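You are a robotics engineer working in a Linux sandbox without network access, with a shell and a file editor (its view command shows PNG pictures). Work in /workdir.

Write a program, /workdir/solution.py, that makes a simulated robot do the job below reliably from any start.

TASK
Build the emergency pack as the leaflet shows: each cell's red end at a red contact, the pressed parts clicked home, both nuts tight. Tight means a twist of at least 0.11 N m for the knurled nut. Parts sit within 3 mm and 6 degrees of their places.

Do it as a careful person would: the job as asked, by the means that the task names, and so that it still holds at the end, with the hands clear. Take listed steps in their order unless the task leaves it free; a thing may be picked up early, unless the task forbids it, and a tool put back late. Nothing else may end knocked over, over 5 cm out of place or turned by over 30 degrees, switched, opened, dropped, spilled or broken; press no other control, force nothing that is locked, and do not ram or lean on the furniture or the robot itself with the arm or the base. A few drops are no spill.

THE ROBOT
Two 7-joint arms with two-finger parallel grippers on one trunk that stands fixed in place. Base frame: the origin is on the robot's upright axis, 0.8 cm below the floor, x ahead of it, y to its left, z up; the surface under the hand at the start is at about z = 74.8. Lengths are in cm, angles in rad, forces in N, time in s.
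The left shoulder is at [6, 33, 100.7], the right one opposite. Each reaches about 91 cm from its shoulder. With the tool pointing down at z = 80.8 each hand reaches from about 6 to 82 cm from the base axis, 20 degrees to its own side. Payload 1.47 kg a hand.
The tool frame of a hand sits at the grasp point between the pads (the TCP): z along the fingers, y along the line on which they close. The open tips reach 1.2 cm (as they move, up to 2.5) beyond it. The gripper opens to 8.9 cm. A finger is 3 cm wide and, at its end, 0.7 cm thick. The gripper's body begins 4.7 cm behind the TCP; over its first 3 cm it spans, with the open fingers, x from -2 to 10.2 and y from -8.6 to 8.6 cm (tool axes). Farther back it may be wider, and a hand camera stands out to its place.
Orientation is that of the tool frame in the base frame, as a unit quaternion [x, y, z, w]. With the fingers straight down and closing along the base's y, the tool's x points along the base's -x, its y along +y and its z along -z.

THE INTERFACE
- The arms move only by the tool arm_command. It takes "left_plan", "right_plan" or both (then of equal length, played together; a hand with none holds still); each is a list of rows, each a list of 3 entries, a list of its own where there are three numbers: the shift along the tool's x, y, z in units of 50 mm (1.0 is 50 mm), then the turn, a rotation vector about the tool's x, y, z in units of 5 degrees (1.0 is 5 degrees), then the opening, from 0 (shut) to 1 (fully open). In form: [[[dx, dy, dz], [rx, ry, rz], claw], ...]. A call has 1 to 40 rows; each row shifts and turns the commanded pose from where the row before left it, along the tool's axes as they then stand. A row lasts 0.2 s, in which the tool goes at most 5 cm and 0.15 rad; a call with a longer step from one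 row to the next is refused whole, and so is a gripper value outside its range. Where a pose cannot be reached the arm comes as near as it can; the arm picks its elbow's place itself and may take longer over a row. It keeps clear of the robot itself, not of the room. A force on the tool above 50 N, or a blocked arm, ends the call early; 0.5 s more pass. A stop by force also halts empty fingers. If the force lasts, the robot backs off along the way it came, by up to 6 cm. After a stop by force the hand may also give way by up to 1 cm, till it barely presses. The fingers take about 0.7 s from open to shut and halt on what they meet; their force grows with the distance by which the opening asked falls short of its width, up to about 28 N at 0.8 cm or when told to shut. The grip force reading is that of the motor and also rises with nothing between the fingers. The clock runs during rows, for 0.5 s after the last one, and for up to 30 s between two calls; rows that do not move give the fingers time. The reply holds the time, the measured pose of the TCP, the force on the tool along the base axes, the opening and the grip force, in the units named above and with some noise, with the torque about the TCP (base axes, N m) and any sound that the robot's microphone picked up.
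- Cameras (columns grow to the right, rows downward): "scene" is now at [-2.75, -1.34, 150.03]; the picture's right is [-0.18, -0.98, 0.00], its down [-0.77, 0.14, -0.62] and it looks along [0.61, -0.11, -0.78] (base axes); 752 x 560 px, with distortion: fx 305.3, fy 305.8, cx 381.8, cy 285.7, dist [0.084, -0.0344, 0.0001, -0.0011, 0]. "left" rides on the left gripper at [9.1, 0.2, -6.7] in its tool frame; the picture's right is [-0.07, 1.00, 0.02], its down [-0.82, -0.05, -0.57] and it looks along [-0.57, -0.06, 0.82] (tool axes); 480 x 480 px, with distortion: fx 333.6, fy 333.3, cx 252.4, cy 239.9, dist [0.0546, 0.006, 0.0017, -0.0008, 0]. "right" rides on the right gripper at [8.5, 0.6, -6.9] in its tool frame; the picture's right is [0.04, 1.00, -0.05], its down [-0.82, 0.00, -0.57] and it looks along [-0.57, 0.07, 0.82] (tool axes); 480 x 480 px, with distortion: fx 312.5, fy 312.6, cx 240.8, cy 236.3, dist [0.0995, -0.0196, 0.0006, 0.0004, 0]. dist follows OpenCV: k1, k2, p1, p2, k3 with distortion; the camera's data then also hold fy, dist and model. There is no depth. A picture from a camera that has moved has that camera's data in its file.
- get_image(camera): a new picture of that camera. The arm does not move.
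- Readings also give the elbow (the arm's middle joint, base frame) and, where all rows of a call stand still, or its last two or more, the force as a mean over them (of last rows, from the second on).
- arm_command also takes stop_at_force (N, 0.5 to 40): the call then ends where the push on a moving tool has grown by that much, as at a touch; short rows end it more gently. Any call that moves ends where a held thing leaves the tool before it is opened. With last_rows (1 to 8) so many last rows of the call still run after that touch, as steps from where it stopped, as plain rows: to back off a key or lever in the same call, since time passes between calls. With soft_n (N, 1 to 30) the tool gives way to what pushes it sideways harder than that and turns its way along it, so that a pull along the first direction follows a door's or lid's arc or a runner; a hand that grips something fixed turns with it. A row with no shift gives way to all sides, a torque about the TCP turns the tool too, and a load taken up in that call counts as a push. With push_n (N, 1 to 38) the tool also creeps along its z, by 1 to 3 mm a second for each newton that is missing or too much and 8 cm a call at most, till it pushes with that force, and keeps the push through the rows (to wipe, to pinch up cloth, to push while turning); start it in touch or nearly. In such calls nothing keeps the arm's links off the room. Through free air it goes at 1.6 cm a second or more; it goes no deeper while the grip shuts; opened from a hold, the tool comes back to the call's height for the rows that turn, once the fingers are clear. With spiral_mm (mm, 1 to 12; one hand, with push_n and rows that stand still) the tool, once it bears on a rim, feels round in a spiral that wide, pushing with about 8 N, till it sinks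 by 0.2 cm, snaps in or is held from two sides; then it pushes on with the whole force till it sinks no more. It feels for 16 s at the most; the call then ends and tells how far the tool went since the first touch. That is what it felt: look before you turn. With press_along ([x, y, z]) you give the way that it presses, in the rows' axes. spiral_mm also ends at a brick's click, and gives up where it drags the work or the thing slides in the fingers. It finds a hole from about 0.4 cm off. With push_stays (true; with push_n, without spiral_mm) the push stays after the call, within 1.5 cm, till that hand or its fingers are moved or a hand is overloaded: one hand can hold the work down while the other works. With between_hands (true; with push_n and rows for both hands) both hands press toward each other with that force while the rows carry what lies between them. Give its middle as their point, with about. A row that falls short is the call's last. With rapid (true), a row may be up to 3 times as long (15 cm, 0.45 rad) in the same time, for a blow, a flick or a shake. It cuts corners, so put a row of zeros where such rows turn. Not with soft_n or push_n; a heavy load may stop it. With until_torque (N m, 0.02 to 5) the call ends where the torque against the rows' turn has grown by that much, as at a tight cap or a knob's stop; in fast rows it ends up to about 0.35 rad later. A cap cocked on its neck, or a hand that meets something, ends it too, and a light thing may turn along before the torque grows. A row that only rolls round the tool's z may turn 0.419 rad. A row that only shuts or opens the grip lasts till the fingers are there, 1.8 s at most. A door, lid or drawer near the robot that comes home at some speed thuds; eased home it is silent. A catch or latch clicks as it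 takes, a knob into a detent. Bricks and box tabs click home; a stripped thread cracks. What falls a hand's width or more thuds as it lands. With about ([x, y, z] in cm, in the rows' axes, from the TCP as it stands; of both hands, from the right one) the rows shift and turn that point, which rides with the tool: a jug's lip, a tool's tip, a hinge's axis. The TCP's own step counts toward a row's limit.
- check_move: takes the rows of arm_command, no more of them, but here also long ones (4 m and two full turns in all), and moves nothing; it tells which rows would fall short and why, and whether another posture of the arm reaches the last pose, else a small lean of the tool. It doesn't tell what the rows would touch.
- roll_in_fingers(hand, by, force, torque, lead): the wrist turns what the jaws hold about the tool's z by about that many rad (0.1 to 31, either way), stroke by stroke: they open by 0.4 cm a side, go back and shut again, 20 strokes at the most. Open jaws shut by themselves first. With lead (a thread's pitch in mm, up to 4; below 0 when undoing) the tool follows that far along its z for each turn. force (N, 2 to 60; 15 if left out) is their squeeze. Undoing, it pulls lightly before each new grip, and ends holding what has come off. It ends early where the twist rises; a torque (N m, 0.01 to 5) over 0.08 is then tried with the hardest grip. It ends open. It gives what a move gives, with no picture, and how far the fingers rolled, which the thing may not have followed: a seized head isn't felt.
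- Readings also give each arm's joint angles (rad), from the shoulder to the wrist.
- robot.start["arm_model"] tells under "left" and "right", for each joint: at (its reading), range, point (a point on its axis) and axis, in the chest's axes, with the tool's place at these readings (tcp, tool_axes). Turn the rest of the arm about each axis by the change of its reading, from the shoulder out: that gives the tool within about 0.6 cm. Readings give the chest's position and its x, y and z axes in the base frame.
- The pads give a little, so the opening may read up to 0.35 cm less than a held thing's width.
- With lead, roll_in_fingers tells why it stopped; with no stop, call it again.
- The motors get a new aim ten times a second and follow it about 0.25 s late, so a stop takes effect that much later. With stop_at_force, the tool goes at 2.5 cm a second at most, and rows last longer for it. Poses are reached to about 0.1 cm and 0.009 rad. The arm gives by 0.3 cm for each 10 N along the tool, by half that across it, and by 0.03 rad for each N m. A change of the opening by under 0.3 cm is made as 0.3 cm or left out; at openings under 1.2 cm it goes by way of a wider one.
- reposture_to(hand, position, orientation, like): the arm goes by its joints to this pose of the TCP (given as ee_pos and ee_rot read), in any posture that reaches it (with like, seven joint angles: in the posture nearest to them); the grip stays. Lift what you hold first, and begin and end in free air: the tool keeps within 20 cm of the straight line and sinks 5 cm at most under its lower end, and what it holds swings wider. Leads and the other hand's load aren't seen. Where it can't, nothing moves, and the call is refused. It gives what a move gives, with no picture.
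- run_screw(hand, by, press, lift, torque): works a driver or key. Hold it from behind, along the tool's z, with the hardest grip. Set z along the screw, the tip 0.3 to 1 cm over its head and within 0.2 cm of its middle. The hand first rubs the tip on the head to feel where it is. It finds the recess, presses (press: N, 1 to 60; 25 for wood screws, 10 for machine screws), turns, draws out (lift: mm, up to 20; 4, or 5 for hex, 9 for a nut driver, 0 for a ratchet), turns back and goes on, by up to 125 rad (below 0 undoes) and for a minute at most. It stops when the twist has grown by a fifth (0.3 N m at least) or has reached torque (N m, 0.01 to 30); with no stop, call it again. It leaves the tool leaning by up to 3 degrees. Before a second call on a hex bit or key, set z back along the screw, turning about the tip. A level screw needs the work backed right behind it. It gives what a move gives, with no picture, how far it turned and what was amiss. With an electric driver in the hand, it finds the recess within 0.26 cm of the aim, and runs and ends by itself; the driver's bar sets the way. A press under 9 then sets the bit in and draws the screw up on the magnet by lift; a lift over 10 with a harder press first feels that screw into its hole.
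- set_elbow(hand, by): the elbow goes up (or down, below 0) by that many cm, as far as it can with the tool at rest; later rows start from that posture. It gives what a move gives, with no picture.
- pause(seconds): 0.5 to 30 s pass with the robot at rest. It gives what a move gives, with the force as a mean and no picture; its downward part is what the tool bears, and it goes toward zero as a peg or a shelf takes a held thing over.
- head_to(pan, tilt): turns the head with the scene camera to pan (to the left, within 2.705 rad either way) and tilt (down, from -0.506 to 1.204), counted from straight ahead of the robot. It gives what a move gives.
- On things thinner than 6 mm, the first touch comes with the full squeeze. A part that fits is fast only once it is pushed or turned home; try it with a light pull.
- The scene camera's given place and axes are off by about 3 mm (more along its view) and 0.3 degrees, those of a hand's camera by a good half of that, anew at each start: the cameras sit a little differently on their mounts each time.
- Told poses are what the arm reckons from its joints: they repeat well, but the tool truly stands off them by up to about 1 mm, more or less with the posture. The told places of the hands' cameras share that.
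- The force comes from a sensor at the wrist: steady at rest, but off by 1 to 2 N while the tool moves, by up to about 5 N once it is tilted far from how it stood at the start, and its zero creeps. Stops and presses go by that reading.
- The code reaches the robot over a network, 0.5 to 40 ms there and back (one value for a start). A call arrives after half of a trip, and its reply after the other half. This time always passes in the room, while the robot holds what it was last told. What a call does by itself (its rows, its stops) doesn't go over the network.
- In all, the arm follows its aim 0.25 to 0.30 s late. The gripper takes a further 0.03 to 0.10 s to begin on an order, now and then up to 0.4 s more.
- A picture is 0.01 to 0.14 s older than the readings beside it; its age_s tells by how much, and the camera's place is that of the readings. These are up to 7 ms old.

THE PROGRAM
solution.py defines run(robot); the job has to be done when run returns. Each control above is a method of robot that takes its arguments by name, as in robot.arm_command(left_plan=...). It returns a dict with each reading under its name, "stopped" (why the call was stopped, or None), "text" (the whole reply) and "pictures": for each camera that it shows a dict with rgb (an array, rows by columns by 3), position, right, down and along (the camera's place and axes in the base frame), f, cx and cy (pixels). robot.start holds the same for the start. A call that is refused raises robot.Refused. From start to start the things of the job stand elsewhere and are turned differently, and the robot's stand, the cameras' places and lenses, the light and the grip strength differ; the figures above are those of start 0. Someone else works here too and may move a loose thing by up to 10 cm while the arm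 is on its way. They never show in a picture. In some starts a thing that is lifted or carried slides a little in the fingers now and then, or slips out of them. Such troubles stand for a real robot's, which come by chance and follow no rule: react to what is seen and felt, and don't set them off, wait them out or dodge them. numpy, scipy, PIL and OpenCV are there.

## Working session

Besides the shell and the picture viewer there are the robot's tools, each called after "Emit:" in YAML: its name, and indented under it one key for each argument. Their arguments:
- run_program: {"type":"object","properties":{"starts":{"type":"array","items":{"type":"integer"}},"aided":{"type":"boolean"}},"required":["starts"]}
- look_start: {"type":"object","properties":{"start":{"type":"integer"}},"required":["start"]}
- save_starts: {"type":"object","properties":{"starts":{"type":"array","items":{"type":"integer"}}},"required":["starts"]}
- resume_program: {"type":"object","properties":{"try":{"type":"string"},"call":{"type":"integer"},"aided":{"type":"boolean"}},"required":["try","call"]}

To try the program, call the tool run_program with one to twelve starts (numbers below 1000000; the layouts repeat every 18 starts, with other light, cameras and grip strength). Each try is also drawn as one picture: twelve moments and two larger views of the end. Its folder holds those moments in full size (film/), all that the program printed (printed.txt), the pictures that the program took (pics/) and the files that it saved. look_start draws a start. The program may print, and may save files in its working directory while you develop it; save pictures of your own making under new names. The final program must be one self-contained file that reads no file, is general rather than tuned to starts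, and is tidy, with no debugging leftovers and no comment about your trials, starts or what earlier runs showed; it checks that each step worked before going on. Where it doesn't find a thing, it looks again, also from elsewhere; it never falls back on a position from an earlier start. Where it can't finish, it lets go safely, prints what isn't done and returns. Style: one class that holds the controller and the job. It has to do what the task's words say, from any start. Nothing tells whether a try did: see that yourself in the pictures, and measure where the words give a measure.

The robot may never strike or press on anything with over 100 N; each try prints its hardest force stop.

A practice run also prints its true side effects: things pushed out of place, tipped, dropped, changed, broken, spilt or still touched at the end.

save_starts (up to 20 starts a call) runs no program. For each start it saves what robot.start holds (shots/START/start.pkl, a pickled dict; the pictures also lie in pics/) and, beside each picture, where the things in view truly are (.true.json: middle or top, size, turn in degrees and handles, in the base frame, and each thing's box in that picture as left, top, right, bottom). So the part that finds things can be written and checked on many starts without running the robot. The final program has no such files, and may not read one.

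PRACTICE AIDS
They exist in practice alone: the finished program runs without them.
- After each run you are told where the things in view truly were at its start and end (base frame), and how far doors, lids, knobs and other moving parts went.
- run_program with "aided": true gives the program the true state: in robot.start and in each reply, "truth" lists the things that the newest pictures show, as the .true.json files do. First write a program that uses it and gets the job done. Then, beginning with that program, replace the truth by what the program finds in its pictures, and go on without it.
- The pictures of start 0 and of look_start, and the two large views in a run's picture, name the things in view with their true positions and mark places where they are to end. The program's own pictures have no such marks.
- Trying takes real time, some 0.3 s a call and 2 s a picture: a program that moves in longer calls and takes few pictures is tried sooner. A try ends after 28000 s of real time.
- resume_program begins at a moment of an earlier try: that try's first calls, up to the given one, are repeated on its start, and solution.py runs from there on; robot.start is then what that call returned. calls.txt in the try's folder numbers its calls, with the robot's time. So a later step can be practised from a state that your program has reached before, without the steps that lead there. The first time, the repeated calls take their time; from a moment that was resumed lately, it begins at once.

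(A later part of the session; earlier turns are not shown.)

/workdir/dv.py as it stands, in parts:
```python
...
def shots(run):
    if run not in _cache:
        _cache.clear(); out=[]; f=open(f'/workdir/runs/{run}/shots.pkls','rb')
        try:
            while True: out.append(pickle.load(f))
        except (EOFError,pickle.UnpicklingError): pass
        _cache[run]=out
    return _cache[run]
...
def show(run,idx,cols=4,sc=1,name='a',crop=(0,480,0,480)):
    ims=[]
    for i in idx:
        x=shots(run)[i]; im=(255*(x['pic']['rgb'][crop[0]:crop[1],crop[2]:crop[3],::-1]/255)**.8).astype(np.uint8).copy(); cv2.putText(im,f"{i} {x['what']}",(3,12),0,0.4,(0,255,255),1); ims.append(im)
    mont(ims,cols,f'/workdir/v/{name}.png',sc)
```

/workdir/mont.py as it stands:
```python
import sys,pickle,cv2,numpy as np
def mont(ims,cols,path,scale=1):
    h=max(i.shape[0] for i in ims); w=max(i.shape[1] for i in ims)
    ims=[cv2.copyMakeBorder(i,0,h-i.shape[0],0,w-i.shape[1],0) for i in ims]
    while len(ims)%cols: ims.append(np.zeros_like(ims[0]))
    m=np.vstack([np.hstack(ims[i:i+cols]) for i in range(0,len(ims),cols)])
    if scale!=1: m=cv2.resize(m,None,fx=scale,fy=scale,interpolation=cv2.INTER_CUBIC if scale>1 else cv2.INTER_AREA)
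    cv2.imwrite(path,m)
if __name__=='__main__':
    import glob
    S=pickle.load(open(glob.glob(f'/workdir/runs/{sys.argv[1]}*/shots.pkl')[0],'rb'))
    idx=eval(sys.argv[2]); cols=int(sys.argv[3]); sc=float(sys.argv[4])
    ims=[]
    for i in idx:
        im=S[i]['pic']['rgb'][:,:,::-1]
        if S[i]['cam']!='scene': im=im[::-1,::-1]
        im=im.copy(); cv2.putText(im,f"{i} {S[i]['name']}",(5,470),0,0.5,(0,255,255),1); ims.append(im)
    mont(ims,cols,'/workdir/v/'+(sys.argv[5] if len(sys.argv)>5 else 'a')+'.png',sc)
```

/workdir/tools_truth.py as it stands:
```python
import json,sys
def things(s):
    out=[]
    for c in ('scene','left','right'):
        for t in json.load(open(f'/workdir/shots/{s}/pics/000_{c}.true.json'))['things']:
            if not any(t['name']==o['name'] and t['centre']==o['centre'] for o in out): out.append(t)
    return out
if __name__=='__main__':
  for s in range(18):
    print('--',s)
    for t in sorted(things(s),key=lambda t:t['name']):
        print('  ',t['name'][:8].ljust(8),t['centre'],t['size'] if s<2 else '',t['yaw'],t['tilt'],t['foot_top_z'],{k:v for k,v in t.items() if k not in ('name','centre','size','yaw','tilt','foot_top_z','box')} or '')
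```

```bash
cd /workdir && cat src/d_plan.py
```

```text
    # ------------------------------------------------------------------------------------------------------ planning

    def stance(self, hand, tool, width, gape, obstacles):
        """The posture for a grip of that width, if the hand can come down there with its fingers that much wider."""
        points = np.r_[hand_points(round(width + gape, 1)), hand_points(round(width + 0.5, 1))]
        posture = self.posture(hand, tool) if distance(obstacles, carry(tool, points)).min() > 0.15 else None
        if posture is None or self.posture(hand, shift(z=HOVER + 1) @ tool, posture) is None:
            return None
        return posture if self.clearance(hand, posture, points[:1], obstacles) > 0.15 else None

    def plan_mounting(self, thing, seat):
        """How one hand can take a thing from above straight to its seat, or None."""
        kind, plans = KINDS[thing.name], []
        if angle(thing.pose[:3, 2], UP) > 2:
            return None
        width, goal = kind.size[1], self.chassis @ seat
        around_thing, around_seat = self.obstacles(thing), self.obstacles(thing, pack=False)
        reach = {hand: norm(self.outward(hand, goal)) for hand in HANDS}
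        for hand, side in product([hand for hand in HANDS if reach[hand] <= max(69, min(reach.values()))], (0, 180)):
            grip = shift(*kind.hold[:2], kind.tip + tip_depth(width)) @ turn("z", side) @ DOWN
            end = self.stance(hand, goal @ grip, width, 1, around_seat)
            for spin, gape in product(range(0, 360, kind.repeats or 30) if end is not None else (), GAPES):
                source = thing.pose @ turn("z", spin)
                start = self.stance(hand, source @ grip, width, gape, around_thing)
                if start is not None:
                    cost = (abs(start - end).max() + 3 * min(abs(start - self.joints(hand)).max(), 0.7) - 3 * gape
                            + 0.15 * reach[hand])
                    plans.append(Record(thing=thing, hand=hand, source=source, grip=grip, width=width, gape=gape,
                                        seat=seat, cost=cost))
        return min(plans, key=lambda plan: plan.cost, default=None)

    @staticmethod
    def pad_place(heights, floor):
        """Where on the pads the middle of a part is held best, as across, depth from the tips and firmness.

        heights: for each lean of the tool in which the part is on the table, how high its middle is then.
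        """
        across, depth = np.linspace(-1.5, 1.5, 61), 0.6
        for lean, height in heights.items():
            sine, cosine = -np.sin(np.radians(lean)), np.cos(np.radians(lean))
            depth = np.minimum(depth, (height - floor - 1.55 * abs(sine) + across * sine) / cosine)
        firmness = np.minimum(depth, 1.55 - abs(across)) - 0.01 * abs(across)
        return across[firmness.argmax()], depth[firmness.argmax()], firmness.max()

    def grips(self, thing):
        """Ways to hold a thing to carry it, or to roll it a quarter turn toward upright, each with its cost."""
        kind = KINDS[thing.name]
        source = levelled(thing.pose, kind.hold)
        for spin, roll in product(range(0, 360, 15), (0, -90, 90)):
            local = inv(stand(source, kind.hold) @ turn("z", spin)) @ source
            skew = 0 if kind.repeats == 0 and abs(source[2, 2]) > 0.5 else abs((spin + 45) % 90 - 45)
            (length, width, _), gain = abs(local[:3, :3]) @ kind.size, (turn("y", roll) @ local)[2, 2] - local[2, 2]
            if width > 7 or (roll and (skew or gain < 0.5)):
                continue
            heights = {tilt: -lowest(kind.model, turn("y", tilt) @ local) for tilt in (0, TIPPING * roll)}
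            for lean, floor in product(LEANS, (0.12, 0.4, 0.8, 1.1)):
                across, depth, firmness = self.pad_place({lean + tilt: heights[tilt] for tilt in heights}, floor)
                if abs(lean + TIPPING * roll) > max(LEANS) + 1 or firmness < -0.1:
                    continue
                grip = inv(local) @ turn("y", lean) @ DOWN @ shift(-across, 0, depth - tip_depth(width))
                for slide, gape in product((0, -0.17, 0.17, -0.33, 0.33) if length > 6.4 else (0,), GAPES):
                    yield Record(thing=thing, source=source, local=local, grip=shift(slide * kind.size[0]) @ grip,
                                 width=width, gape=gape, roll=roll, seat=None, way=(spin, lean, slide),
                                 cost=abs(lean) / 100 + np.sqrt(skew) / 6 + abs(slide) + floor / 10 - firmness
                                 - 2 * gain - 0.4 * gape)

    def free_spots(self, thing, seat):
        """Places on the table with room round them and in straight reach of a hand that also reaches the seat."""
        hand = min(HANDS, key=lambda hand: norm(self.outward(hand, self.chassis @ seat)))
        spots = carry(self.chassis, list(product(range(-30, 31, 3), range(-28, -5, 3), [0])))
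        spots[:, 2] = self.table
        room = distance(self.obstacles(thing, floor=-9), spots + 0.3 * UP) - KINDS[thing.name].size.min() / 2
        reach = norm((spots - self.arms[hand].points[0])[:, :2], axis=1)
        cost = norm(spots[:, :2] - (46, 0), axis=1) - 5 * np.minimum(room, 6) + self.random.uniform(0, 4, len(spots))
        return [spots[k] for k in np.argsort(cost) if room[k] > 2.5 and 38 < reach[k] < 67]

    def plan_moving(self, thing, seat):
        """How a hand can put a thing on a free spot, tipping it toward upright on the way if it can, or None."""
        shape, obstacles, spots = KINDS[thing.name].model, self.obstacles(thing), self.free_spots(thing, seat)
        plans, beyond_reach = [Record(**vars(grip), hand=hand) for grip in self.grips(thing) for hand in HANDS], set()
        for plan in plans:
            there = np.allclose(self.arms[plan.hand].aim[:3, :3], (plan.source @ plan.grip)[:3, :3], atol=0.12)
            plan.cost += 0.001 * norm(self.outward(plan.hand, plan.source)) - 0.15 * there
        for plan in sorted(plans, key=lambda plan: plan.cost):
            tool, open_hand = plan.source @ plan.grip, hand_points(round(plan.width + plan.gape, 1))
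            if (plan.hand, plan.way) in beyond_reach or self.posture(plan.hand, tool) is None:
                beyond_reach.add((plan.hand, plan.way))
            elif distance(shape.body, carry(plan.grip, open_hand)).min() > 0.1:
                start = self.stance(plan.hand, tool, plan.width, plan.gape, obstacles)
                if start is not None and any(self.plan_landing(plan, start, spot, obstacles) for spot in spots[:25]):
                    return plan
        return None

    def plan_landing(self, plan, start, spot, obstacles):
        """Adds to a plan the pose in which the thing is let go at the spot and that in which it ends, if there is one."""
        kind, options = KINDS[plan.thing.name], []
        for yaw in range(0, 360, 30):
            goal, result = (self.resting(kind, frame(spot) @ turn("z", yaw) @ turn("y", tilt) @ plan.local)
                            for tilt in (TIPPING * plan.roll, plan.roll))
            if distance(self.obstacles(plan.thing, floor=-9), carry(goal, kind.model.points[:100])).min() > 2:
                end = self.stance(plan.hand, goal @ plan.grip, plan.width, GAPES[0], obstacles)
                options += [] if end is None else [(norm(end - start), goal, result)]
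        if options:
            _, plan.goal, plan.result = min(options, key=lambda option: option[0])
        return bool(options)

    def resting(self, kind, pose):
        return shift(z=self.table - lowest(kind.model, pose)) @ pose
```

```bash
cd /workdir && cat src/e_job.py
```

```text
    # ----------------------------------------------------------------------------------------------------- the bench

    def overview(self):
        """Views of the whole bench from high up; from other places each time."""
        views, self.overviews = [], self.overviews + 1
        for hand, y in SURVEY_LINES:
            aside = frame(self.random.uniform((-4, -2, -3), (1, 7, 0)) * (self.overviews > 1))
            for x, lean in ((62, 0), (66, 35)):
                self.travel(hand, aside @ shift(x, y, 108) @ turn("y", -lean) @ turn("z", 180) @ DOWN)
                if self.arms[hand].claw < 1:
                    self.set_fingers(hand, FULL_OPENING)
                views.append(self.look(hand))
        return views

    def learn_bench(self):
        """Sets up the cameras and finds the jig, the leaflet, the tray and the parts."""
        starts = {hand: self.make_view(hand, self.robot.start["pictures"][hand]) for hand in HANDS}
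        for hand in reversed(HANDS):
            self.swing(hand, np.r_[self.posture(hand, PARKED[hand])[:6], self.joints(hand)[6]])
        for _ in range(3):
            views = self.overview()
            for hand in HANDS:
                self.calibrate(hand, [view for view in views[1::2] if view.hand == hand] + [starts[hand]])
                self.arms[hand].gains = None
            views = [self.make_view(view.hand, view.picture) for view in views]
            chassis = self.find("chassis", views, (np.eye(4), ((40, 85), (-35, 35))), ROUGH_TABLE_HEIGHT, doubt=1)
            if not chassis or chassis.score < FOUND:
                continue
            self.chassis, self.table = chassis.pose, chassis.pose[2, 3] - JIG_HEIGHT
            plain = self.without(views, self.chassis, CHASSIS)
            leaflet, tray = (self.find(name, plain, (self.chassis, BENCH), self.table) for name in ("leaflet", "tray"))
            if leaflet and leaflet.score > FOUND:
                self.leaflet, self.tray = leaflet, tray if tray and tray.score > FOUND else None
                self.measure_table()
                return self.find_parts(views)
        raise RuntimeError("the jig and the leaflet were not found")

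    def measure_table(self):
        """Takes the height of the table from close views of both ends of the jig."""
        heights = []
        for hand, x, side in (("left", -6, 0), ("right", 6, 180)):
            self.sight_pack(hand, self.chassis @ shift(x, 0, 10) @ turn("z", side) @ DOWN, doubt=0.3)
            heights.append(self.chassis[2, 3])
        self.chassis[2, 3] = np.mean(heights)
        self.table = self.chassis[2, 3] - JIG_HEIGHT

    def blank(self, views, things):
        """The views without the pack, the leaflet and these things."""
        views = self.without(views, self.chassis, self.pack_pieces())
        views = self.without(views, self.leaflet.pose, [("print", solid) for _, solid in KINDS["leaflet"].model.pieces])
        for thing in filter(None, things):
            views = self.without(views, thing.pose, KINDS[thing.name].model.pieces)
        return views

    def find_parts(self, views):
        """Finds the parts that are still to be mounted."""
        views, self.loose = self.blank(views, [self.tray]), []
        for name in sorted((name for name, _ in STEPS[len(self.mounted):]), key=SEARCH_ORDER.index):
            thing = self.find(name, views, (self.chassis, BENCH), self.table)
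            if thing and thing.score > FOUND:
                self.loose.append(thing)
                views = self.without(views, thing.pose, KINDS[name].model.pieces)

    def two_views(self, hand, hover, offsets):
        """Looks from beside a pose, at the first of these offsets that has room, then from the pose itself."""
        views, room, posture = [], self.free_air(hand), self.posture(hand, hover)
        for ahead, aside in offsets:
            pose = frame(ahead * np.cross(UP, hover[:3, 1]) + aside * hover[:3, 1] + UP) @ hover
            other = self.posture(hand, pose, posture)
            if other is not None and room(other) > 1 and (posture is None or abs(other - posture).max() < 1):
                self.travel(hand, pose)
                views.append(self.look(hand))
                break
        self.travel(hand, hover)
        return [*views, self.look(hand)]

    def sight_pack(self, hand, hover, doubt=0.003):
        """Hovers over the chassis and finds it anew, as this hand has it before it; returns the view from there."""
        load = self.arms[hand].load
        aside = 6 + (KINDS[load.thing.name].size[0] / 6 if load else 0)
        views = self.two_views(hand, hover, ((0, aside), (0, -aside)))
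        whole_view = Record(**vars(views[-1]))
        for view, (_, solid) in product(views, KINDS[load.thing.name].model.pieces if load else ()):
            view.free = view.free & ~self.shadow(view, carry(view.tool @ inv(load.grip), solid), 6)
        resting = shift(z=self.table + JIG_HEIGHT - self.chassis[2, 3]) @ self.chassis
        pose, support = self.refine(model(self.pack_pieces(), 0.3), resting, views, (0.3, 0.3, doubt, 0.01, 0.01, 0.5),
                                    reaches=(7, 5, 4, 3, 2, 2))
        if support < 0.25:
            raise RuntimeError("the chassis is not seen where it was")
        self.chassis = levelled(pose, np.zeros(3))
        return whole_view

    def inspect(self, plan):
        """Hovers over a planned grip and takes the thing's pose from close by."""
        thing, kind, hover = plan.thing, KINDS[plan.thing.name], shift(z=HOVER) @ plan.source @ plan.grip
        self.set_fingers(plan.hand, plan.width + plan.gape)
        views = self.blank(self.two_views(plan.hand, hover, AROUND), [other for other in self.loose if other is not thing])
        for span in (3, 12):
            area = frame(carry(thing.pose, kind.hold)), [(-span, span)] * 2
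            seen = self.find(thing.name, views, area, self.table, belief=thing.pose)
            if seen:
                free = self.judge(thing.name, *self.refine(kind.model, seen.pose, views, (1, 1, 1, 8, 8, 8)), views)
                seen = free if free.score > seen.score + 0.08 else seen
            if seen and seen.score > SURE:
                thing.pose = seen.pose
                return
        self.loose = [other for other in self.loose if other is not thing]
        raise RuntimeError("it is not where it was seen")

    # ------------------------------------------------------------------------------------------------------ handling

    def take(self, plan):
        """Comes down round a thing and shuts the fingers on it."""
        hand, arm, tool = plan.hand, self.arms[plan.hand], plan.source @ plan.grip
        arm.claw = min((plan.width + plan.gape) / FULL_OPENING, 1.0)
        self.glide(hand, shift(z=HOVER - 1) @ tool)
        if self.feel(hand, tool, step=0.25, force=4):
            if arm.aim[2, 3] > tool[2, 3] + 0.3:
                raise RuntimeError("the fingers met something on their way down")
            self.glide(hand, shift(z=0.1) @ arm.aim)
        self.set_fingers(hand, 0)
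        least = KINDS[plan.thing.name].size.min() if plan.seat is None else plan.width
        if not least - 0.35 < self.opening(hand) < plan.width + 0.25:
            self.set_fingers(hand, max(self.opening(hand), plan.width) + 1)
            raise RuntimeError("the fingers did not close on it")
        x, _, z = carry(inv(tool), self.pose(hand)[:3, 3])
        plan.grip, arm.load = plan.grip @ shift(x, 0, z), plan

    def rise(self, hand, height=HOVER):
        self.glide(hand, shift(z=height) @ self.arms[hand].aim, step=1.0)

    def let_go(self, hand, gape):
        self.arms[hand].load = None
        self.set_fingers(hand, self.opening(hand) + gape)
        self.rise(hand)

    def set_down(self, plan, goal, result):
        """Lowers the held thing toward a pose till it touches, and leaves it there."""
        tool = goal @ plan.grip
        self.travel(plan.hand, shift(z=HOVER) @ tool)
        if not self.feel(plan.hand, shift(z=0.8) @ tool, step=0.3, force=4):
            self.feel(plan.hand, shift(z=-0.8) @ tool)
        elif self.arms[plan.hand].aim[2, 3] > tool[2, 3] + 1.4:
            raise RuntimeError("something lies where it was to be set down")
        plan.thing.pose = result
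        self.let_go(plan.hand, GAPES[0])

    def in_hand(self, plan, view, expected):
        """The pose of the held thing in the frame of the tool, or None if it is not near the expected one."""
        kind = KINDS[plan.thing.name]
        x, _, z = carry(expected, kind.hold) - self.arms[plan.hand].camera_mount[:3, 3]
        along_sight = view.tool @ turn("y", np.degrees(np.arctan2(x, z)))
        pose, support = self.refine(kind.model, view.tool @ expected, [view], (0.3, 0.03, 0.005, 0.3, 2, 0.3),
                                    axes=along_sight[:3, :3], reaches=(8, 6, 4, 3, 2, 2))
        return inv(view.tool) @ pose if support > 0.3 else None

    def mount(self, plan):
        """Carries the part just gripped to its seat and makes it fast there."""
        hand, kind = plan.hand, KINDS[plan.thing.name]
        taken = self.in_hand(plan, self.look(hand), inv(plan.grip))
        if taken is None or not near(taken, inv(plan.grip), 0.3, 6, kind.hold):
            self.let_go(hand, plan.gape)
            raise RuntimeError("it does not lie in the fingers as planned")
        self.rise(hand)
        view = self.sight_pack(hand, shift(z=max(kind.lead + 1.5, 3.8)) @ self.chassis @ plan.seat @ plan.grip)
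        held = self.in_hand(plan, view, taken)
        if held is None or not near(held, taken, 0.07, 3, kind.hold):
            raise RuntimeError("it slid in the fingers")
        clicks = self.clicks
        self.insert(plan)
        if plan.thing.name == "nut":
            self.tighten(hand)
        elif self.clicks == clicks:
            self.press(hand, self.chassis @ plan.seat @ plan.grip, kind.push)
        plan.thing.pose = self.chassis @ plan.seat
        self.let_go(hand, 1)
        if kind.push == FIRM_PUSH and self.clicks == clicks:
            self.press_with_tips(plan)
            if self.clicks == clicks:
                raise RuntimeError("it did not click home")
        self.check_seat(plan)

    def insert(self, plan):
        """Lowers the held part into its seat; where it is caught on the way, it is tried a little to each side."""
        hand, kind = plan.hand, KINDS[plan.thing.name]
        for x, y in PROBES:
            home = self.chassis @ plan.seat @ shift(x, y) @ plan.grip
            self.glide(hand, shift(z=kind.lead) @ home, step=0.7, still=1)
            touched = self.feel(hand, shift(z=-0.5) @ home)
            if not touched:
                break
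            if self.pose(hand)[2, 3] < home[2, 3] + kind.seated:
                return
            self.rise(hand, 0.4)
        raise RuntimeError("it does not find its way into its seat")

    def press(self, hand, home, most):
        """Pushes down by small steps, giving way to the sides, till a click or that force; then takes the load off."""
        arm, clicks, outward = self.arms[hand], self.clicks, self.outward(hand, home)
        touch = arm.aim
        for _ in range(30):
            force = self.force(hand)
            if force[2] > (10 if self.clicks > clicks else most) or self.pose(hand)[2, 3] < home[2, 3] - 0.35:
                break
            step = 0.2 if force[2] < most - 5 else 0.1
            self.glide(hand, frame(0.02 * force * [1, 1, 0] - step * (UP + 0.35 * outward / norm(outward))) @ arm.aim, still=2)
        self.glide(hand, shift(z=self.pose(hand)[2, 3] - touch[2, 3]) @ touch, step=0.4)

    def press_with_tips(self, plan):
        """Presses a part home from above, where the grip was too weak for it."""
        hand, kind = plan.hand, KINDS[plan.thing.name]
        opening = 2 if plan.thing.name == "hood" else 0
        top = self.chassis @ plan.seat @ frame(kind.hold + UP * (kind.size[2] / 2 + tip_depth(opening)))
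        homes = [top @ turn("z", yaw) @ DOWN for yaw in (-90, 90, 0, 180)]
        obstacles = self.obstacles(plan.thing, pack=False)
        home = next((home for home in homes if self.stance(hand, home, opening, 0, obstacles) is not None), None)
        if home is None:
            raise RuntimeError("there is no room to press it home")
        self.set_fingers(hand, opening)
        self.travel(hand, shift(z=HOVER) @ home)
        if not self.feel(hand, shift(z=kind.seated + 0.3) @ home, step=0.3, force=4):
            self.feel(hand, shift(z=-0.4) @ home)
            self.press(hand, home, kind.push)
        self.rise(hand)

    def tighten(self, hand):
        """Runs the held nut down its stud till the twist is there."""
        self.arms[hand].load = None
        for _ in range(6):
            stopped = self.order(hand, None, self.robot.roll_in_fingers, hand=hand, by=25, force=30, torque=NUT_TWIST,
                                 lead=NUT_PITCH)
            if stopped and "torque asked for" in stopped:
                return
        self.let_go(hand, 1)
        raise RuntimeError("it did not come tight")

    def check_seat(self, plan):
        kind, view, seat = KINDS[plan.thing.name], self.look(plan.hand), self.chassis @ plan.seat
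        pose, support = self.refine(kind.model, seat, [view], (0.3, 0.3, 0.03, 0.1, 0.1, 4))
        if support < 0.3 or not near(pose, seat, 0.27, 5):
            raise RuntimeError("it is not seen in its seat")

    # ------------------------------------------------------------------------------------------------------- the job

    def plan(self, thing, seat):
        plan = self.plan_mounting(thing, seat) or self.plan_moving(thing, seat)
        if plan is None:
            raise RuntimeError("no hand can take it where it lies")
        return plan

    def choose(self, name):
        """The loose part for a step; of two alike, the one further left, as their seats go from left to right."""
        if all(thing.name != name for thing in self.loose):
            self.find_parts(self.overview())
        things = [thing for thing in self.loose if thing.name == name]
        if not things:
            raise RuntimeError("it is not to be seen on the bench")
        return max(things, key=lambda thing: (thing.score > SURE, thing.pose[1, 3]))

    def bring_home(self, thing, seat):
        """Looks at a thing and moves it, as often as it takes to have it in its seat."""
        plan = self.plan(thing, seat)
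        for _ in range(10):
            self.inspect(plan)
            plan = self.plan(thing, seat)
            if near(self.arms[plan.hand].aim, shift(z=HOVER) @ plan.source @ plan.grip, 1.6, 16):
                self.take(plan)
                if plan.seat is not None:
                    return self.mount(plan)
                self.rise(plan.hand)
                self.set_down(plan, plan.goal, plan.result)
                plan = self.plan(thing, seat)
        raise RuntimeError("it does not come to lie so that it can be mounted")

    def free_hands(self):
        """Lifts the hands off the work and puts back what they hold."""
        for hand, arm in self.arms.items():
            if arm.aim[2, 3] < self.table + 10:
                self.rise(hand, min(HOVER, self.table + 11 - arm.aim[2, 3]))
            if arm.load:
                self.set_down(arm.load, arm.load.source, arm.load.source)

    def do_step(self, name, seat):
        for _ in range(8):
            try:
                self.free_hands()
                thing = self.choose(name)
                self.bring_home(thing, seat)
            except RuntimeError as trouble:
                print(f"{name}: {trouble}")
            else:
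                self.loose = [other for other in self.loose if other is not thing]
                self.mounted.append((name, seat))
                return
        raise RuntimeError(f"the {name} could not be mounted")

    def build(self):
        try:
            self.learn_bench()
            for name, seat in STEPS:
                self.do_step(name, seat)
            print("The pack is built.")
        except RuntimeError as trouble:
            print(f"Stopped: {trouble}. Not done: {', '.join(name for name, _ in STEPS[len(self.mounted):])}.")
        try:
            self.free_hands()
            for hand in sorted(HANDS, key=lambda hand: self.arms[hand].aim[2, 3]):
                self.travel(hand, PARKED[hand])
        except RuntimeError as trouble:
            print(f"The hands could not be drawn back: {trouble}.")


def run(robot):
    PackBuilder(robot).build()
```

```bash
cd /workdir && cat mk.sh dv.py sm.py ed.py; ls src dev; cat dev/harness.py 2>/dev/null || cat src/harness.py
```

```text
#!/bin/bash
cd /workdir; cat src/[a-z]_*.py > solution.py
for h in "$@"; do cat dev/$h.py >> solution.py; done
python3 -c "import ast;ast.parse(open('solution.py').read())" && wc -l solution.py
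import pickle,sys,time,glob,json,numpy as np
exec(''.join(open(f).read() for f in sorted(glob.glob('/workdir/src/[a-z]_*.py'))))
from mont import mont
np.set_printoptions(suppress=True,precision=2,linewidth=170)
TN={'chassis':'pack chassis','board':'charger board','fuse':'plug-in fuse','cell':'battery cell','hood':'long hood','button':'test button','cover':'end cover','nut':'knurled nut'}
NT={v:k for k,v in TN.items()}
def builder(s): return PackBuilder(Record(start=pickle.load(open(f'/workdir/shots/{s}/start.pkl','rb'))))
def desc(T):
    ax=T[:2,0] if abs(T[2,0])<.7 else T[:2,2]
    return f"({T[0,3]:.2f},{T[1,3]:.2f},{T[2,3]:.2f} yaw {np.degrees(np.arctan2(ax[1],ax[0])):.1f} tilt {angle(T[:3,2],UP):.0f})"
def overlay(b,V,items,sc=2,crop=None):
    im=cv2.resize((255*(V.image[:,:,::-1]/255)**0.75).astype(np.uint8),None,fx=sc,fy=sc,interpolation=cv2.INTER_CUBIC)
    for shape,pose in items:
        eye=carry(inv(pose),V.camera[:3,3]); a,c=(((eye-shape.points)*n).sum(1)>0 for n in shape.normals)
        i=np.flatnonzero(((a!=c)|(a&shape.sharp))&V.free[b.pixels(V,carry(pose,shape.points))]); i=i[~hidden(shape.body,shape.points[i],eye)]
        for u in b.project(V,carry(pose,shape.points[i])): cv2.circle(im,tuple(np.round(((u+.5)*sc-.5)*16).astype(int)),12,(0,255,255),-1,cv2.LINE_AA,4)
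    if crop:
        u=b.project(V,carry(items[0][1],items[0][0].points.mean(0)))*sc; im=cv2.getRectSubPix(im,(crop,crop),(float(int(u[0])),float(int(u[1]))))
    return im
_cache={}
def shots(run):
    if run not in _cache:
        _cache.clear(); out=[]; f=open(f'/workdir/runs/{run}/shots.pkls','rb')
        try:
            while True: out.append(pickle.load(f))
        except (EOFError,pickle.UnpicklingError): pass
        _cache[run]=out
    return _cache[run]
def revive(x):
    b=PackBuilder.__new__(PackBuilder); vars(b).update(pickle.loads(pickle.dumps(x['state']))); b.random=np.random.default_rng(0); b.overviews=1; return b
def getview(x): return revive(x).make_view(x['hand'],x['pic'])
def show(run,idx,cols=4,sc=1,name='a',crop=(0,480,0,480)):
    ims=[]
    for i in idx:
        x=shots(run)[i]; im=(255*(x['pic']['rgb'][crop[0]:crop[1],crop[2]:crop[3],::-1]/255)**.8).astype(np.uint8).copy(); cv2.putText(im,f"{i} {x['what']}",(3,12),0,0.4,(0,255,255),1); ims.append(im)
    mont(ims,cols,f'/workdir/v/{name}.png',sc)
# compact summary of dev logs
import sys,re,glob
for f in sorted(sum([glob.glob(f'/workdir/runs/{a}*/log.txt') if '_' not in a else [f'/workdir/runs/{a}/log.txt'] for a in sys.argv[1:]],[])):
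    out=[]; odd=[]
    for l in open(f):
        l=re.sub(r' +',' ',l.strip()).replace('[ ','['); m=re.match(r'(\d+/\d+) t\d+ (\S+) ?(.*)',l)
        if not m: continue
        n,k,r=m.groups(); nums=lambda s:[float(x) for x in re.findall(r'-?\d+\.?\d*',s)]
        if k=='inspect':
            out.append('i'); e=re.search(r'err \[(.*?)\]',r); sc=nums(r.split(' sc ')[1])[0]
            if sc<.7 or (e and max(map(abs,nums(e[1])))>.22): odd.append(l)
        elif k=='take': out.append(r[0].upper()+('' if 'mount' in r else '(%d,%d)'%(abs((nums(r)[0]+45)%90-45),nums(r)[1])))
        elif k=='insert': out.append(':'+r[:3]+(str(len(nums(r))) if len(nums(r))!=1 else ''))
        elif k=='press' and not out[-1].startswith(':cov'): out.append(('+' if r.startswith('click') else '-')+'%d'%nums(r)[2])
        elif k=='seat': out.append(' ')
        elif k=='held':
            v=nums(r)
            if max(map(abs,v[:3]))>(.15 if 'first' in r else .04) or v[6]<.4: odd.append(l[:95])
        elif k=='TROUBLE': out.append('!'); odd.append(l)
        elif k=='end': out.append(l)
        elif k=='parts':
            if r.count('[')!=12 and not out: odd.append(l)
            out.append('S ')
        elif k=='table':
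            if len(nums(r))>1 and abs(nums(r)[0]-nums(r)[1])>.09: odd.append(l)
        elif k=='OFF' or (k=='elbow' and nums(r)[7]>47) or (k=='|' and not re.match(r'(heard: snap( \[|,? snap)|fingers rolled)',r)) or 'crack' in r: odd.append(l)
    print(f.split('/')[-2],''.join(out))
    for l in odd[:14]: print('     ',l[:210])
def sub(path,old,new,count=1):
    p='/workdir/src/'+path if '/' not in path else path
    s=open(p).read(); assert s.count(old)>=1,('missing',old[:60]); assert count==0 or s.count(old)==count,('many',old[:60]); open(p,'w').write(s.replace(old,new))
def between(path,a,b,new):
    p='/workdir/src/'+path if '/' not in path else path
    s=open(p).read(); i=s.index(a); j=s.index(b,i+1) if b else len(s); open(p,'w').write(s[:i]+new+s[j:])
dev:
__pycache__
base0.py
e1.py
e10.py
e2.py
e3.py
e4.py
e5.py
e6.py
e7.py
e8.py
e9.py
harness.py
survey_only.py
x0.py

src:
a_head.py
b_move.py
c_see.py
d_plan.py
e_job.py


# ======== development harness ========
import pickle, time, os
np.set_printoptions(suppress=True, precision=2, linewidth=200)
TN={'chassis':'pack chassis','board':'charger board','fuse':'plug-in fuse','cell':'battery cell','hood':'long hood','button':'test button','cover':'end cover','nut':'knurled nut'}
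def desc(T):
    if T is None: return 'None'
    ax=T[:2,0] if abs(T[2,0])<.7 else T[:2,2]
    return f"({T[0,3]:.2f},{T[1,3]:.2f},{T[2,3]:.2f} yaw {np.degrees(np.arctan2(ax[1],ax[0])):.1f} tilt {angle(T[:3,2],UP):.1f})"
class Dev(PackBuilder):
    def __init__(s,robot):
        s.f=open('log.txt','w'); s.shots=open('shots.pkls','wb'); s.n=0; s.calls=0; s.truth=[]; s.what='survey'; s.t0=time.time(); s.worst=(99,)
        super().__init__(robot)
    def log(s,*a): print(f"{s.calls}/{s.n} t{s.readings.get('t',0):.0f}",*a,file=s.f,flush=True)
    def state(s): return dict(table=s.table,chassis=s.chassis,leaflet=s.leaflet,tray=s.tray,loose=s.loose,mounted=s.mounted,arms=s.arms,readings={k:v for k,v in s.readings.items() if k not in('pictures','truth')})
    def look(s,hand):
        r=s.robot.get_image(camera=hand); s.calls+=1; s.truth=r.get('truth') or []
        pickle.dump(dict(n=s.n,call=s.calls,what=s.what,hand=hand,pic=r['pictures'][hand],truth=s.truth,state=s.state()),s.shots); s.shots.flush(); s.n+=1
        return s.make_view(hand,r['pictures'][hand])
    def true(s,name,pose):
        ts=[t for t in s.truth if t['name']==TN.get(name,name)]
        if not ts: return 'no truth'
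        Q=carry(pose,KINDS[name].model.points); P=(Q.max(0)+Q.min(0))/2; t=min(ts,key=lambda t:norm(t['centre']-P))
        return f"err {np.r_[(P-t['centre'])[:2],Q[:,2].min()-t['foot_top_z'][0]]} tyaw {t['yaw']} ttilt {t['tilt']}"
    def order(s,hand,aim,control,/,**k):
        s.calls+=1
        try: return super().order(hand,aim,control,**k)
        finally:
            r=s.readings; extra=[l for l in r['text'].split('\n') if not l.startswith(('left_','right_','chest','head pan','t:','left joints','right joints','truth')) and 'changed by as much' not in l]
            if extra: s.log('   |',' / '.join(extra)[:300],s.force(hand),'w',s.opening(hand),'z %.2f'%s.pose(hand)[2,3])
            if s.leaflet is not None:
                q=s.joints(hand); e=carry(inv(s.chassis),r[hand+'_elbow'])
                if abs(q[2])>.6 or e[0]>47: s.log('   elbow',hand,q,e)
            if aim is not None and not r['stopped'] and s.what!='press' and not near(aim,s.pose(hand),.2,1.5): s.log('   OFF',hand,desc(inv(aim)@s.pose(hand)),s.joints(hand))
    def find_parts(s,views):
        super().find_parts(views); s.log('parts',' '.join(f"{t.name[:5]}{t.score:.2f}{t.pose[:2,3].round()}" for t in s.loose)); pickle.dump(s.state(),open(f'world{s.overviews}.pkl','wb'))
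    def measure_table(s):
        s.what='table'; super().measure_table(); s.log('table %.2f'%s.table,[t['foot_top_z'][0]-.6 for t in s.truth if t['name']=='pack chassis'])
    def overview(s): s.what='survey'; return super().overview()
    def refine(s,*a,**k): s.last=super().refine(*a,**k); return s.last
    def judge(s,*a): r=super().judge(*a); s.judged=getattr(s,'judged',[])+[r]; return r
    def sight_pack(s,hand,*a,**k):
        old=s.chassis; r=super().sight_pack(hand,*a,**k)
        s.log('  pack',hand,'moved',desc(inv(old)@s.last[0]),'sup %.2f'%s.last[1]); return r
    def inspect(s,plan):
        s.what='inspect '+plan.thing.name; old=plan.thing.pose; s.judged=[]
        try: super().inspect(plan)
        finally: s.log(' inspect',plan.thing.name,plan.hand,desc(plan.thing.pose),'d %.1f'%norm((old-plan.thing.pose)[:3,3]),'sc',np.array([j.score for j in s.judged if j.pose is plan.thing.pose][:1] or [-max([j.score for j in s.judged],default=0)]),s.true(plan.thing.name,plan.thing.pose))
    def take(s,plan):
        s.what='take'; T=plan.source@plan.grip; g=plan.grip
        try: super().take(plan)
        finally: s.log(' take',plan.hand,'mount' if plan.seat is not None else f'move {plan.way} roll {plan.roll} to {desc(plan.goal)}','gape',plan.gape,'w %.2f/%.2f'%(s.opening(plan.hand),plan.width),'g',s.readings[plan.hand+'_finger_force'],'off',(inv(g)@plan.grip)[:3,3],s.joints(plan.hand)[3:])
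    def in_hand(s,plan,view,expected):
        r=super().in_hand(plan,view,expected); P=inv(view.tool)@s.last[0]; h=KINDS[plan.thing.name].hold
        s.log('  held',plan.thing.name,'first' if s.what=='take' else 'second',carry(P,h)-carry(expected,h),np.degrees(rotation_vector(P[:3,:3]@expected[:3,:3].T)).round(1),'sup %.2f'%s.last[1],s.true(plan.thing.name,view.tool@inv(plan.grip))); s.what='seat '+plan.thing.name; return r
    def insert(s,plan):
        s.home=s.chassis@plan.seat@plan.grip; s.felt=[]
        try: super().insert(plan)
        finally: s.log('  insert',plan.thing.name,np.array(s.felt)); s.home=None
    def feel(s,hand,aim,*a,**k):
        r=super().feel(hand,aim,*a,**k)
        if getattr(s,'home',None) is not None: s.felt.append(s.pose(hand)[2,3]-s.home[2,3])
        elif r: s.log('   touch %.2f above aim'%(s.pose(hand)[2,3]-aim[2,3]),s.force(hand))
        return r
    def glide(s,hand,*a,**k):
        super().glide(hand,*a,**k)
        if s.what=='press': s.trace.append((s.force(hand),s.pose(hand)[2,3]))
    def press(s,hand,home,most):
        s.what='press'; s.trace=[(s.force(hand),s.pose(hand)[2,3])]; c=s.clicks
        try: super().press(hand,home,most)
        finally: s.what='check'; s.log('  press','click' if s.clicks>c else 'NOCLICK','peak',max((f for f,_ in s.trace),key=lambda f:f[2]),'z',np.array([z-home[2,3] for _,z in s.trace[-4:]]),'end',s.trace[-1][0],'n',len(s.trace))
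    def check_seat(s,plan):
        s.what='check '+plan.thing.name
        try: super().check_seat(plan)
        finally: s.log(' seat',plan.thing.name,desc(inv(s.chassis@plan.seat)@s.last[0]),'sup %.2f'%s.last[1],s.true(plan.thing.name,s.chassis@plan.seat))
    def bring_home(s,thing,seat):
        try: super().bring_home(thing,seat)
        except RuntimeError as e: s.log('TROUBLE',thing.name,e); raise
def run(robot):
    b=Dev(robot); b.build(); b.log('end',len(b.mounted),'real %.0f'%(time.time()-b.t0))
```

```bash
cd /workdir && cat t2.py; cat t4.py; ls runs; ls shots; ls shots/0
```

```text
from dv import *
from tools_truth import things
def world(s):
    b=builder(s); T=things(s)
    for t in things(s+18):
        if not any(t['name']==o['name'] and norm(np.subtract(t['centre'],o['centre'])[:2])<.5 for o in T): T.append(t)
    if s<12:
        for x in pickle.load(open(f'runs/007_start{s}/shots.pkl','rb')):
            for t in x['read']['truth']:
                if not any(t['name']==o['name'] and norm(np.subtract(t['centre'],o['centre'])[:2])<1.5 for o in T): T.append(t)
    c=[t for t in T if t['name']=='pack chassis'][0]; b.table=c['foot_top_z'][0]-.6; b.chassis=shift(*c['centre'][:2],b.table+.6)@turn('z',c['yaw'])
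    for t in T:
        n=NT.get(t['name'],t['name']); P=shift(*t['centre'][:2],b.table)@turn('z',t['yaw'])
        if n=='leaflet': b.leaflet=P@shift(0,-9.5,0)
        elif n in SEARCH_ORDER:
            if n=='fuse': P=b.resting(KINDS[n],P@ON_SIDE@shift(z=-.75))
            b.loose.append(Record(name=n,pose=P))
    return b
if __name__=='__main__':
  for s in eval(sys.argv[1]):
    b=world(s); out=[]; t0=time.time()
    def put(h,P):
        q=b.posture(h,P); b.arms[h].aim=P; b.readings[h+'_joint angles']=q; return q
    for h in HANDS: out.append(f"{b.clearance(h,put(h,PARKED[h]),hand_points(8.9),b.obstacles()):.1f}")
    def go(h,P):
        try: st=b.route(h,P); r=f"{b.forward(h,st[-1])[0][2,3]-b.table:.0f}"+'t'*(len(st)>2)
        except RuntimeError: r='NOWAY'
        put(h,P); return r
    for name,seat in STEPS:
        c=[t for t in b.loose if t.name==name]
        if not c: continue
        th=min(c,key=lambda t:(inv(b.chassis)@t.pose)[0,3]); o=name[:4]+':'
        for k in range(4):
            p=b.plan_mounting(th,seat) or b.plan_moving(th,seat)
            if p is None: o+='FAIL'+desc(th.pose); break
            put(*[(h,PARKED[h]) for h in HANDS if h!=p.hand][0]); b.readings[p.hand+'_gripper_width']=p.width+p.gape
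            r1=go(p.hand,shift(z=HOVER)@p.source@p.grip); b.arms[p.hand].load=p
            r2=go(p.hand,shift(z=HOVER)@(p.goal if p.seat is None else b.chassis@seat)@p.grip); b.arms[p.hand].load=None
            o+=p.hand[0].upper()+('n' if p.gape<1 else '')+(f'[{r1},{r2}]' if 't' in r1+r2 or 'N' in r1+r2 or max(int(r1),int(r2))>13 else '')
            if p.seat is not None: break
            o+=f"({angle((p.source@p.grip)[:3,2],-UP):.0f}>{angle((p.goal@p.grip)[:3,2],-UP):.0f})"; th.pose=p.result
        b.loose=[t for t in b.loose if t is not th]; b.mounted.append((name,seat))
        if len(o)>6: out.append(o)
    print(s,f'{time.time()-t0:.0f}s',' '.join(out),flush=True)
# replay inspections
from dv import *
def truth_of(x,name,pose):
    ts=[t for t in x['truth'] if t['name']==TN.get(name,name)]
    if not ts: return None,None
    Q=carry(pose,KINDS[name].model.points); P=(Q.max(0)+Q.min(0))/2; t=min(ts,key=lambda t:norm(t['centre']-P))
    return t,np.r_[(P-t['centre'])[:2],Q[:,2].min()-t['foot_top_z'][0]]
def replay(run,i):
    S=shots(run); x=S[i]; name=x['what'][8:]; b=revive(x); Vs=[getview(y) for y in S[i-1:i+1] if y['what']==x['what'] and x['call']-y['call']<4]
    th=min([t for t in b.loose if t.name==name],key=lambda t:norm((t.pose-b.arms[x['hand']].aim)[:2,3]))
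    b.set_fingers=lambda *a:0; b.two_views=lambda *a:Vs; J=[]; j0=b.judge
    def judge(*a): J.append(j0(*a)); return J[-1]
    b.judge=judge
    try: b.inspect(Record(thing=th,source=np.eye(4),grip=np.eye(4),hand=x['hand'],width=1,gape=1))
    except RuntimeError: return b,Vs,th,None,max([j.score for j in J],default=0)
    m=[j for j in J if j.pose is th.pose][-1]
    return b,Vs,th,m,m.merit-max([j.merit for j in J if not b.alike(KINDS[name],th.pose,j.pose,1,20)],default=0)
def pairs(run):
    S=shots(run); return [i for i,x in enumerate(S) if x['what'].startswith('inspect') and not (i+1<len(S) and S[i+1]['what']==x['what'] and S[i+1]['call']-x['call']<4)]
if __name__=='__main__':
  for run in sys.argv[1:]:
    ok=[]
    for i in pairs(run):
        t0=time.time(); b,Vs,th,m,lead=replay(run,i); t,e=truth_of(shots(run)[i],th.name,th.pose)
        if m is None: ok.append(f'{i}{th.name[:3]}:LOST{lead:.2f}'); continue
        rp=(KINDS[th.name].repeats if abs(th.pose[2,2])>.5 else 360) or 1; ax=th.pose[:2,0] if abs(th.pose[2,0])<.7 else th.pose[:2,2]
        if t is None or abs(e).max()>.15 or abs((np.degrees(np.arctan2(ax[1],ax[0]))-t['yaw']+rp/2)%rp-rp/2)>2 or (abs(angle(th.pose[:3,2],UP)-t['tilt'])>2 and th.name!='cell') or lead<.1: print(run,i,th.name,desc(th.pose),'sc %.2f lead %.2f'%(m.score,lead),e,t and (t['yaw'],t['tilt']),'%.1fs'%(time.time()-t0))
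        else: ok.append(f'{th.name[:3]}{m.score:.2f}+{lead:.1f}')
    print(run,' '.join(ok).replace('0.','.'))
002_start1
003_start1
005_start1
006_start1
007_start0
007_start1
007_start10
007_start11
007_start2
007_start3
007_start4
007_start5
007_start6
007_start7
007_start8
007_start9
008_start5
009_start7
010_start7
011_start25
011_start7
012_start25
013_start25
014_start7
015_start7
016_start1
016_start11
016_start12
016_start2
0
1
10
11
12
13
14
15
16
17
18
19
2
20
21
22
23
24
25
26
27
28
29
3
30
31
32
33
34
35
4
5
6
7
8
9
pics
start.pkl
```

```bash
cd /workdir && tail -22 runs/016_start11/log.txt | cut -c1-220; python3 -c "
from dv import *
S=shots('016_start11'); print(len(S)); show('016_start11',[37,38,39],3,1)
"
```

```text
178/32 t285  take left move (90, 10, 0) roll 0 to (47.09,-0.54,74.61 yaw 150.0 tilt 0.0) gape 1.8 w 6.48/6.50 g 28.2 off [ 0.01  0.   -0.06] [ 1.59 -0.13  0.82  1.63]
181/32 t290    OFF left (0.20,0.08,0.08 yaw -0.1 tilt 0.1) [ 0.73  0.34  0.01  1.94 -0.22  0.92  1.93]
184/32 t298    touch 0.79 above aim [ 0.4  0.1 -0.5]
195/34 t314  inspect cell right (47.06,-0.58,74.61 yaw 150.2 tilt 0.0) d 0.0 sc [0.78] err [ 0.03 -0.02  0.3 ] tyaw 150.0 ttilt 36
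198/34 t321  take right mount gape 1.8 w 1.75/1.80 g 27.4 off [-0.03  0.    0.09] [ 2.02 -0.01  0.66  1.2 ]
199/35 t321   held cell first [ 0.02 -0.01  0.02] [ 0.  -0.4 -0.1] sup 0.76 err [0.03 0.   0.3 ] tyaw 150.0 ttilt 36
206/37 t330   pack right moved (0.06,-0.09,-0.00 yaw -0.1 tilt 0.0) sup 0.72
206/37 t330   held cell second [-0.    0.02 -0.  ] [0.  0.  0.3] sup 0.74 err [ 0.01 -0.01  0.32] tyaw -85.0 ttilt 36
208/37 t335   insert cell [0.65]
214/37 t342    | heard: snap [3.2 1.5 6. ] w 1.75 z 78.82
217/37 t346   press click peak [ 0.1  0.2 11.6] z [-0.02 -0.03 -0.03 -0.02] end [ 0.9 -0.3  0.9] n 10
220/38 t348  seat cell (0.01,-0.08,-0.01 yaw 0.0 tilt 0.0) sup 0.87 err [0.06 0.07 0.33] tyaw -85.0 ttilt 36
228/40 t357  inspect mains terminal right (91.74,-18.83,74.61 yaw 163.6 tilt 0.0) d 1.7 sc [0.86] err [-0.06 -0.03  0.01] tyaw 164.0 ttilt 0
228/40 t357 TROUBLE mains terminal no hand can take it where it lies
229/40 t359 TROUBLE mains terminal no hand can take it where it lies
229/40 t359 TROUBLE mains terminal no hand can take it where it lies
229/40 t359 TROUBLE mains terminal no hand can take it where it lies
229/40 t359 TROUBLE mains terminal no hand can take it where it lies
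229/40 t359 TROUBLE mains terminal no hand can take it where it lies
229/40 t359 TROUBLE mains terminal no hand can take it where it lies
229/40 t359 TROUBLE mains terminal no hand can take it where it lies
234/40 t369 end 4 real 371
40
```

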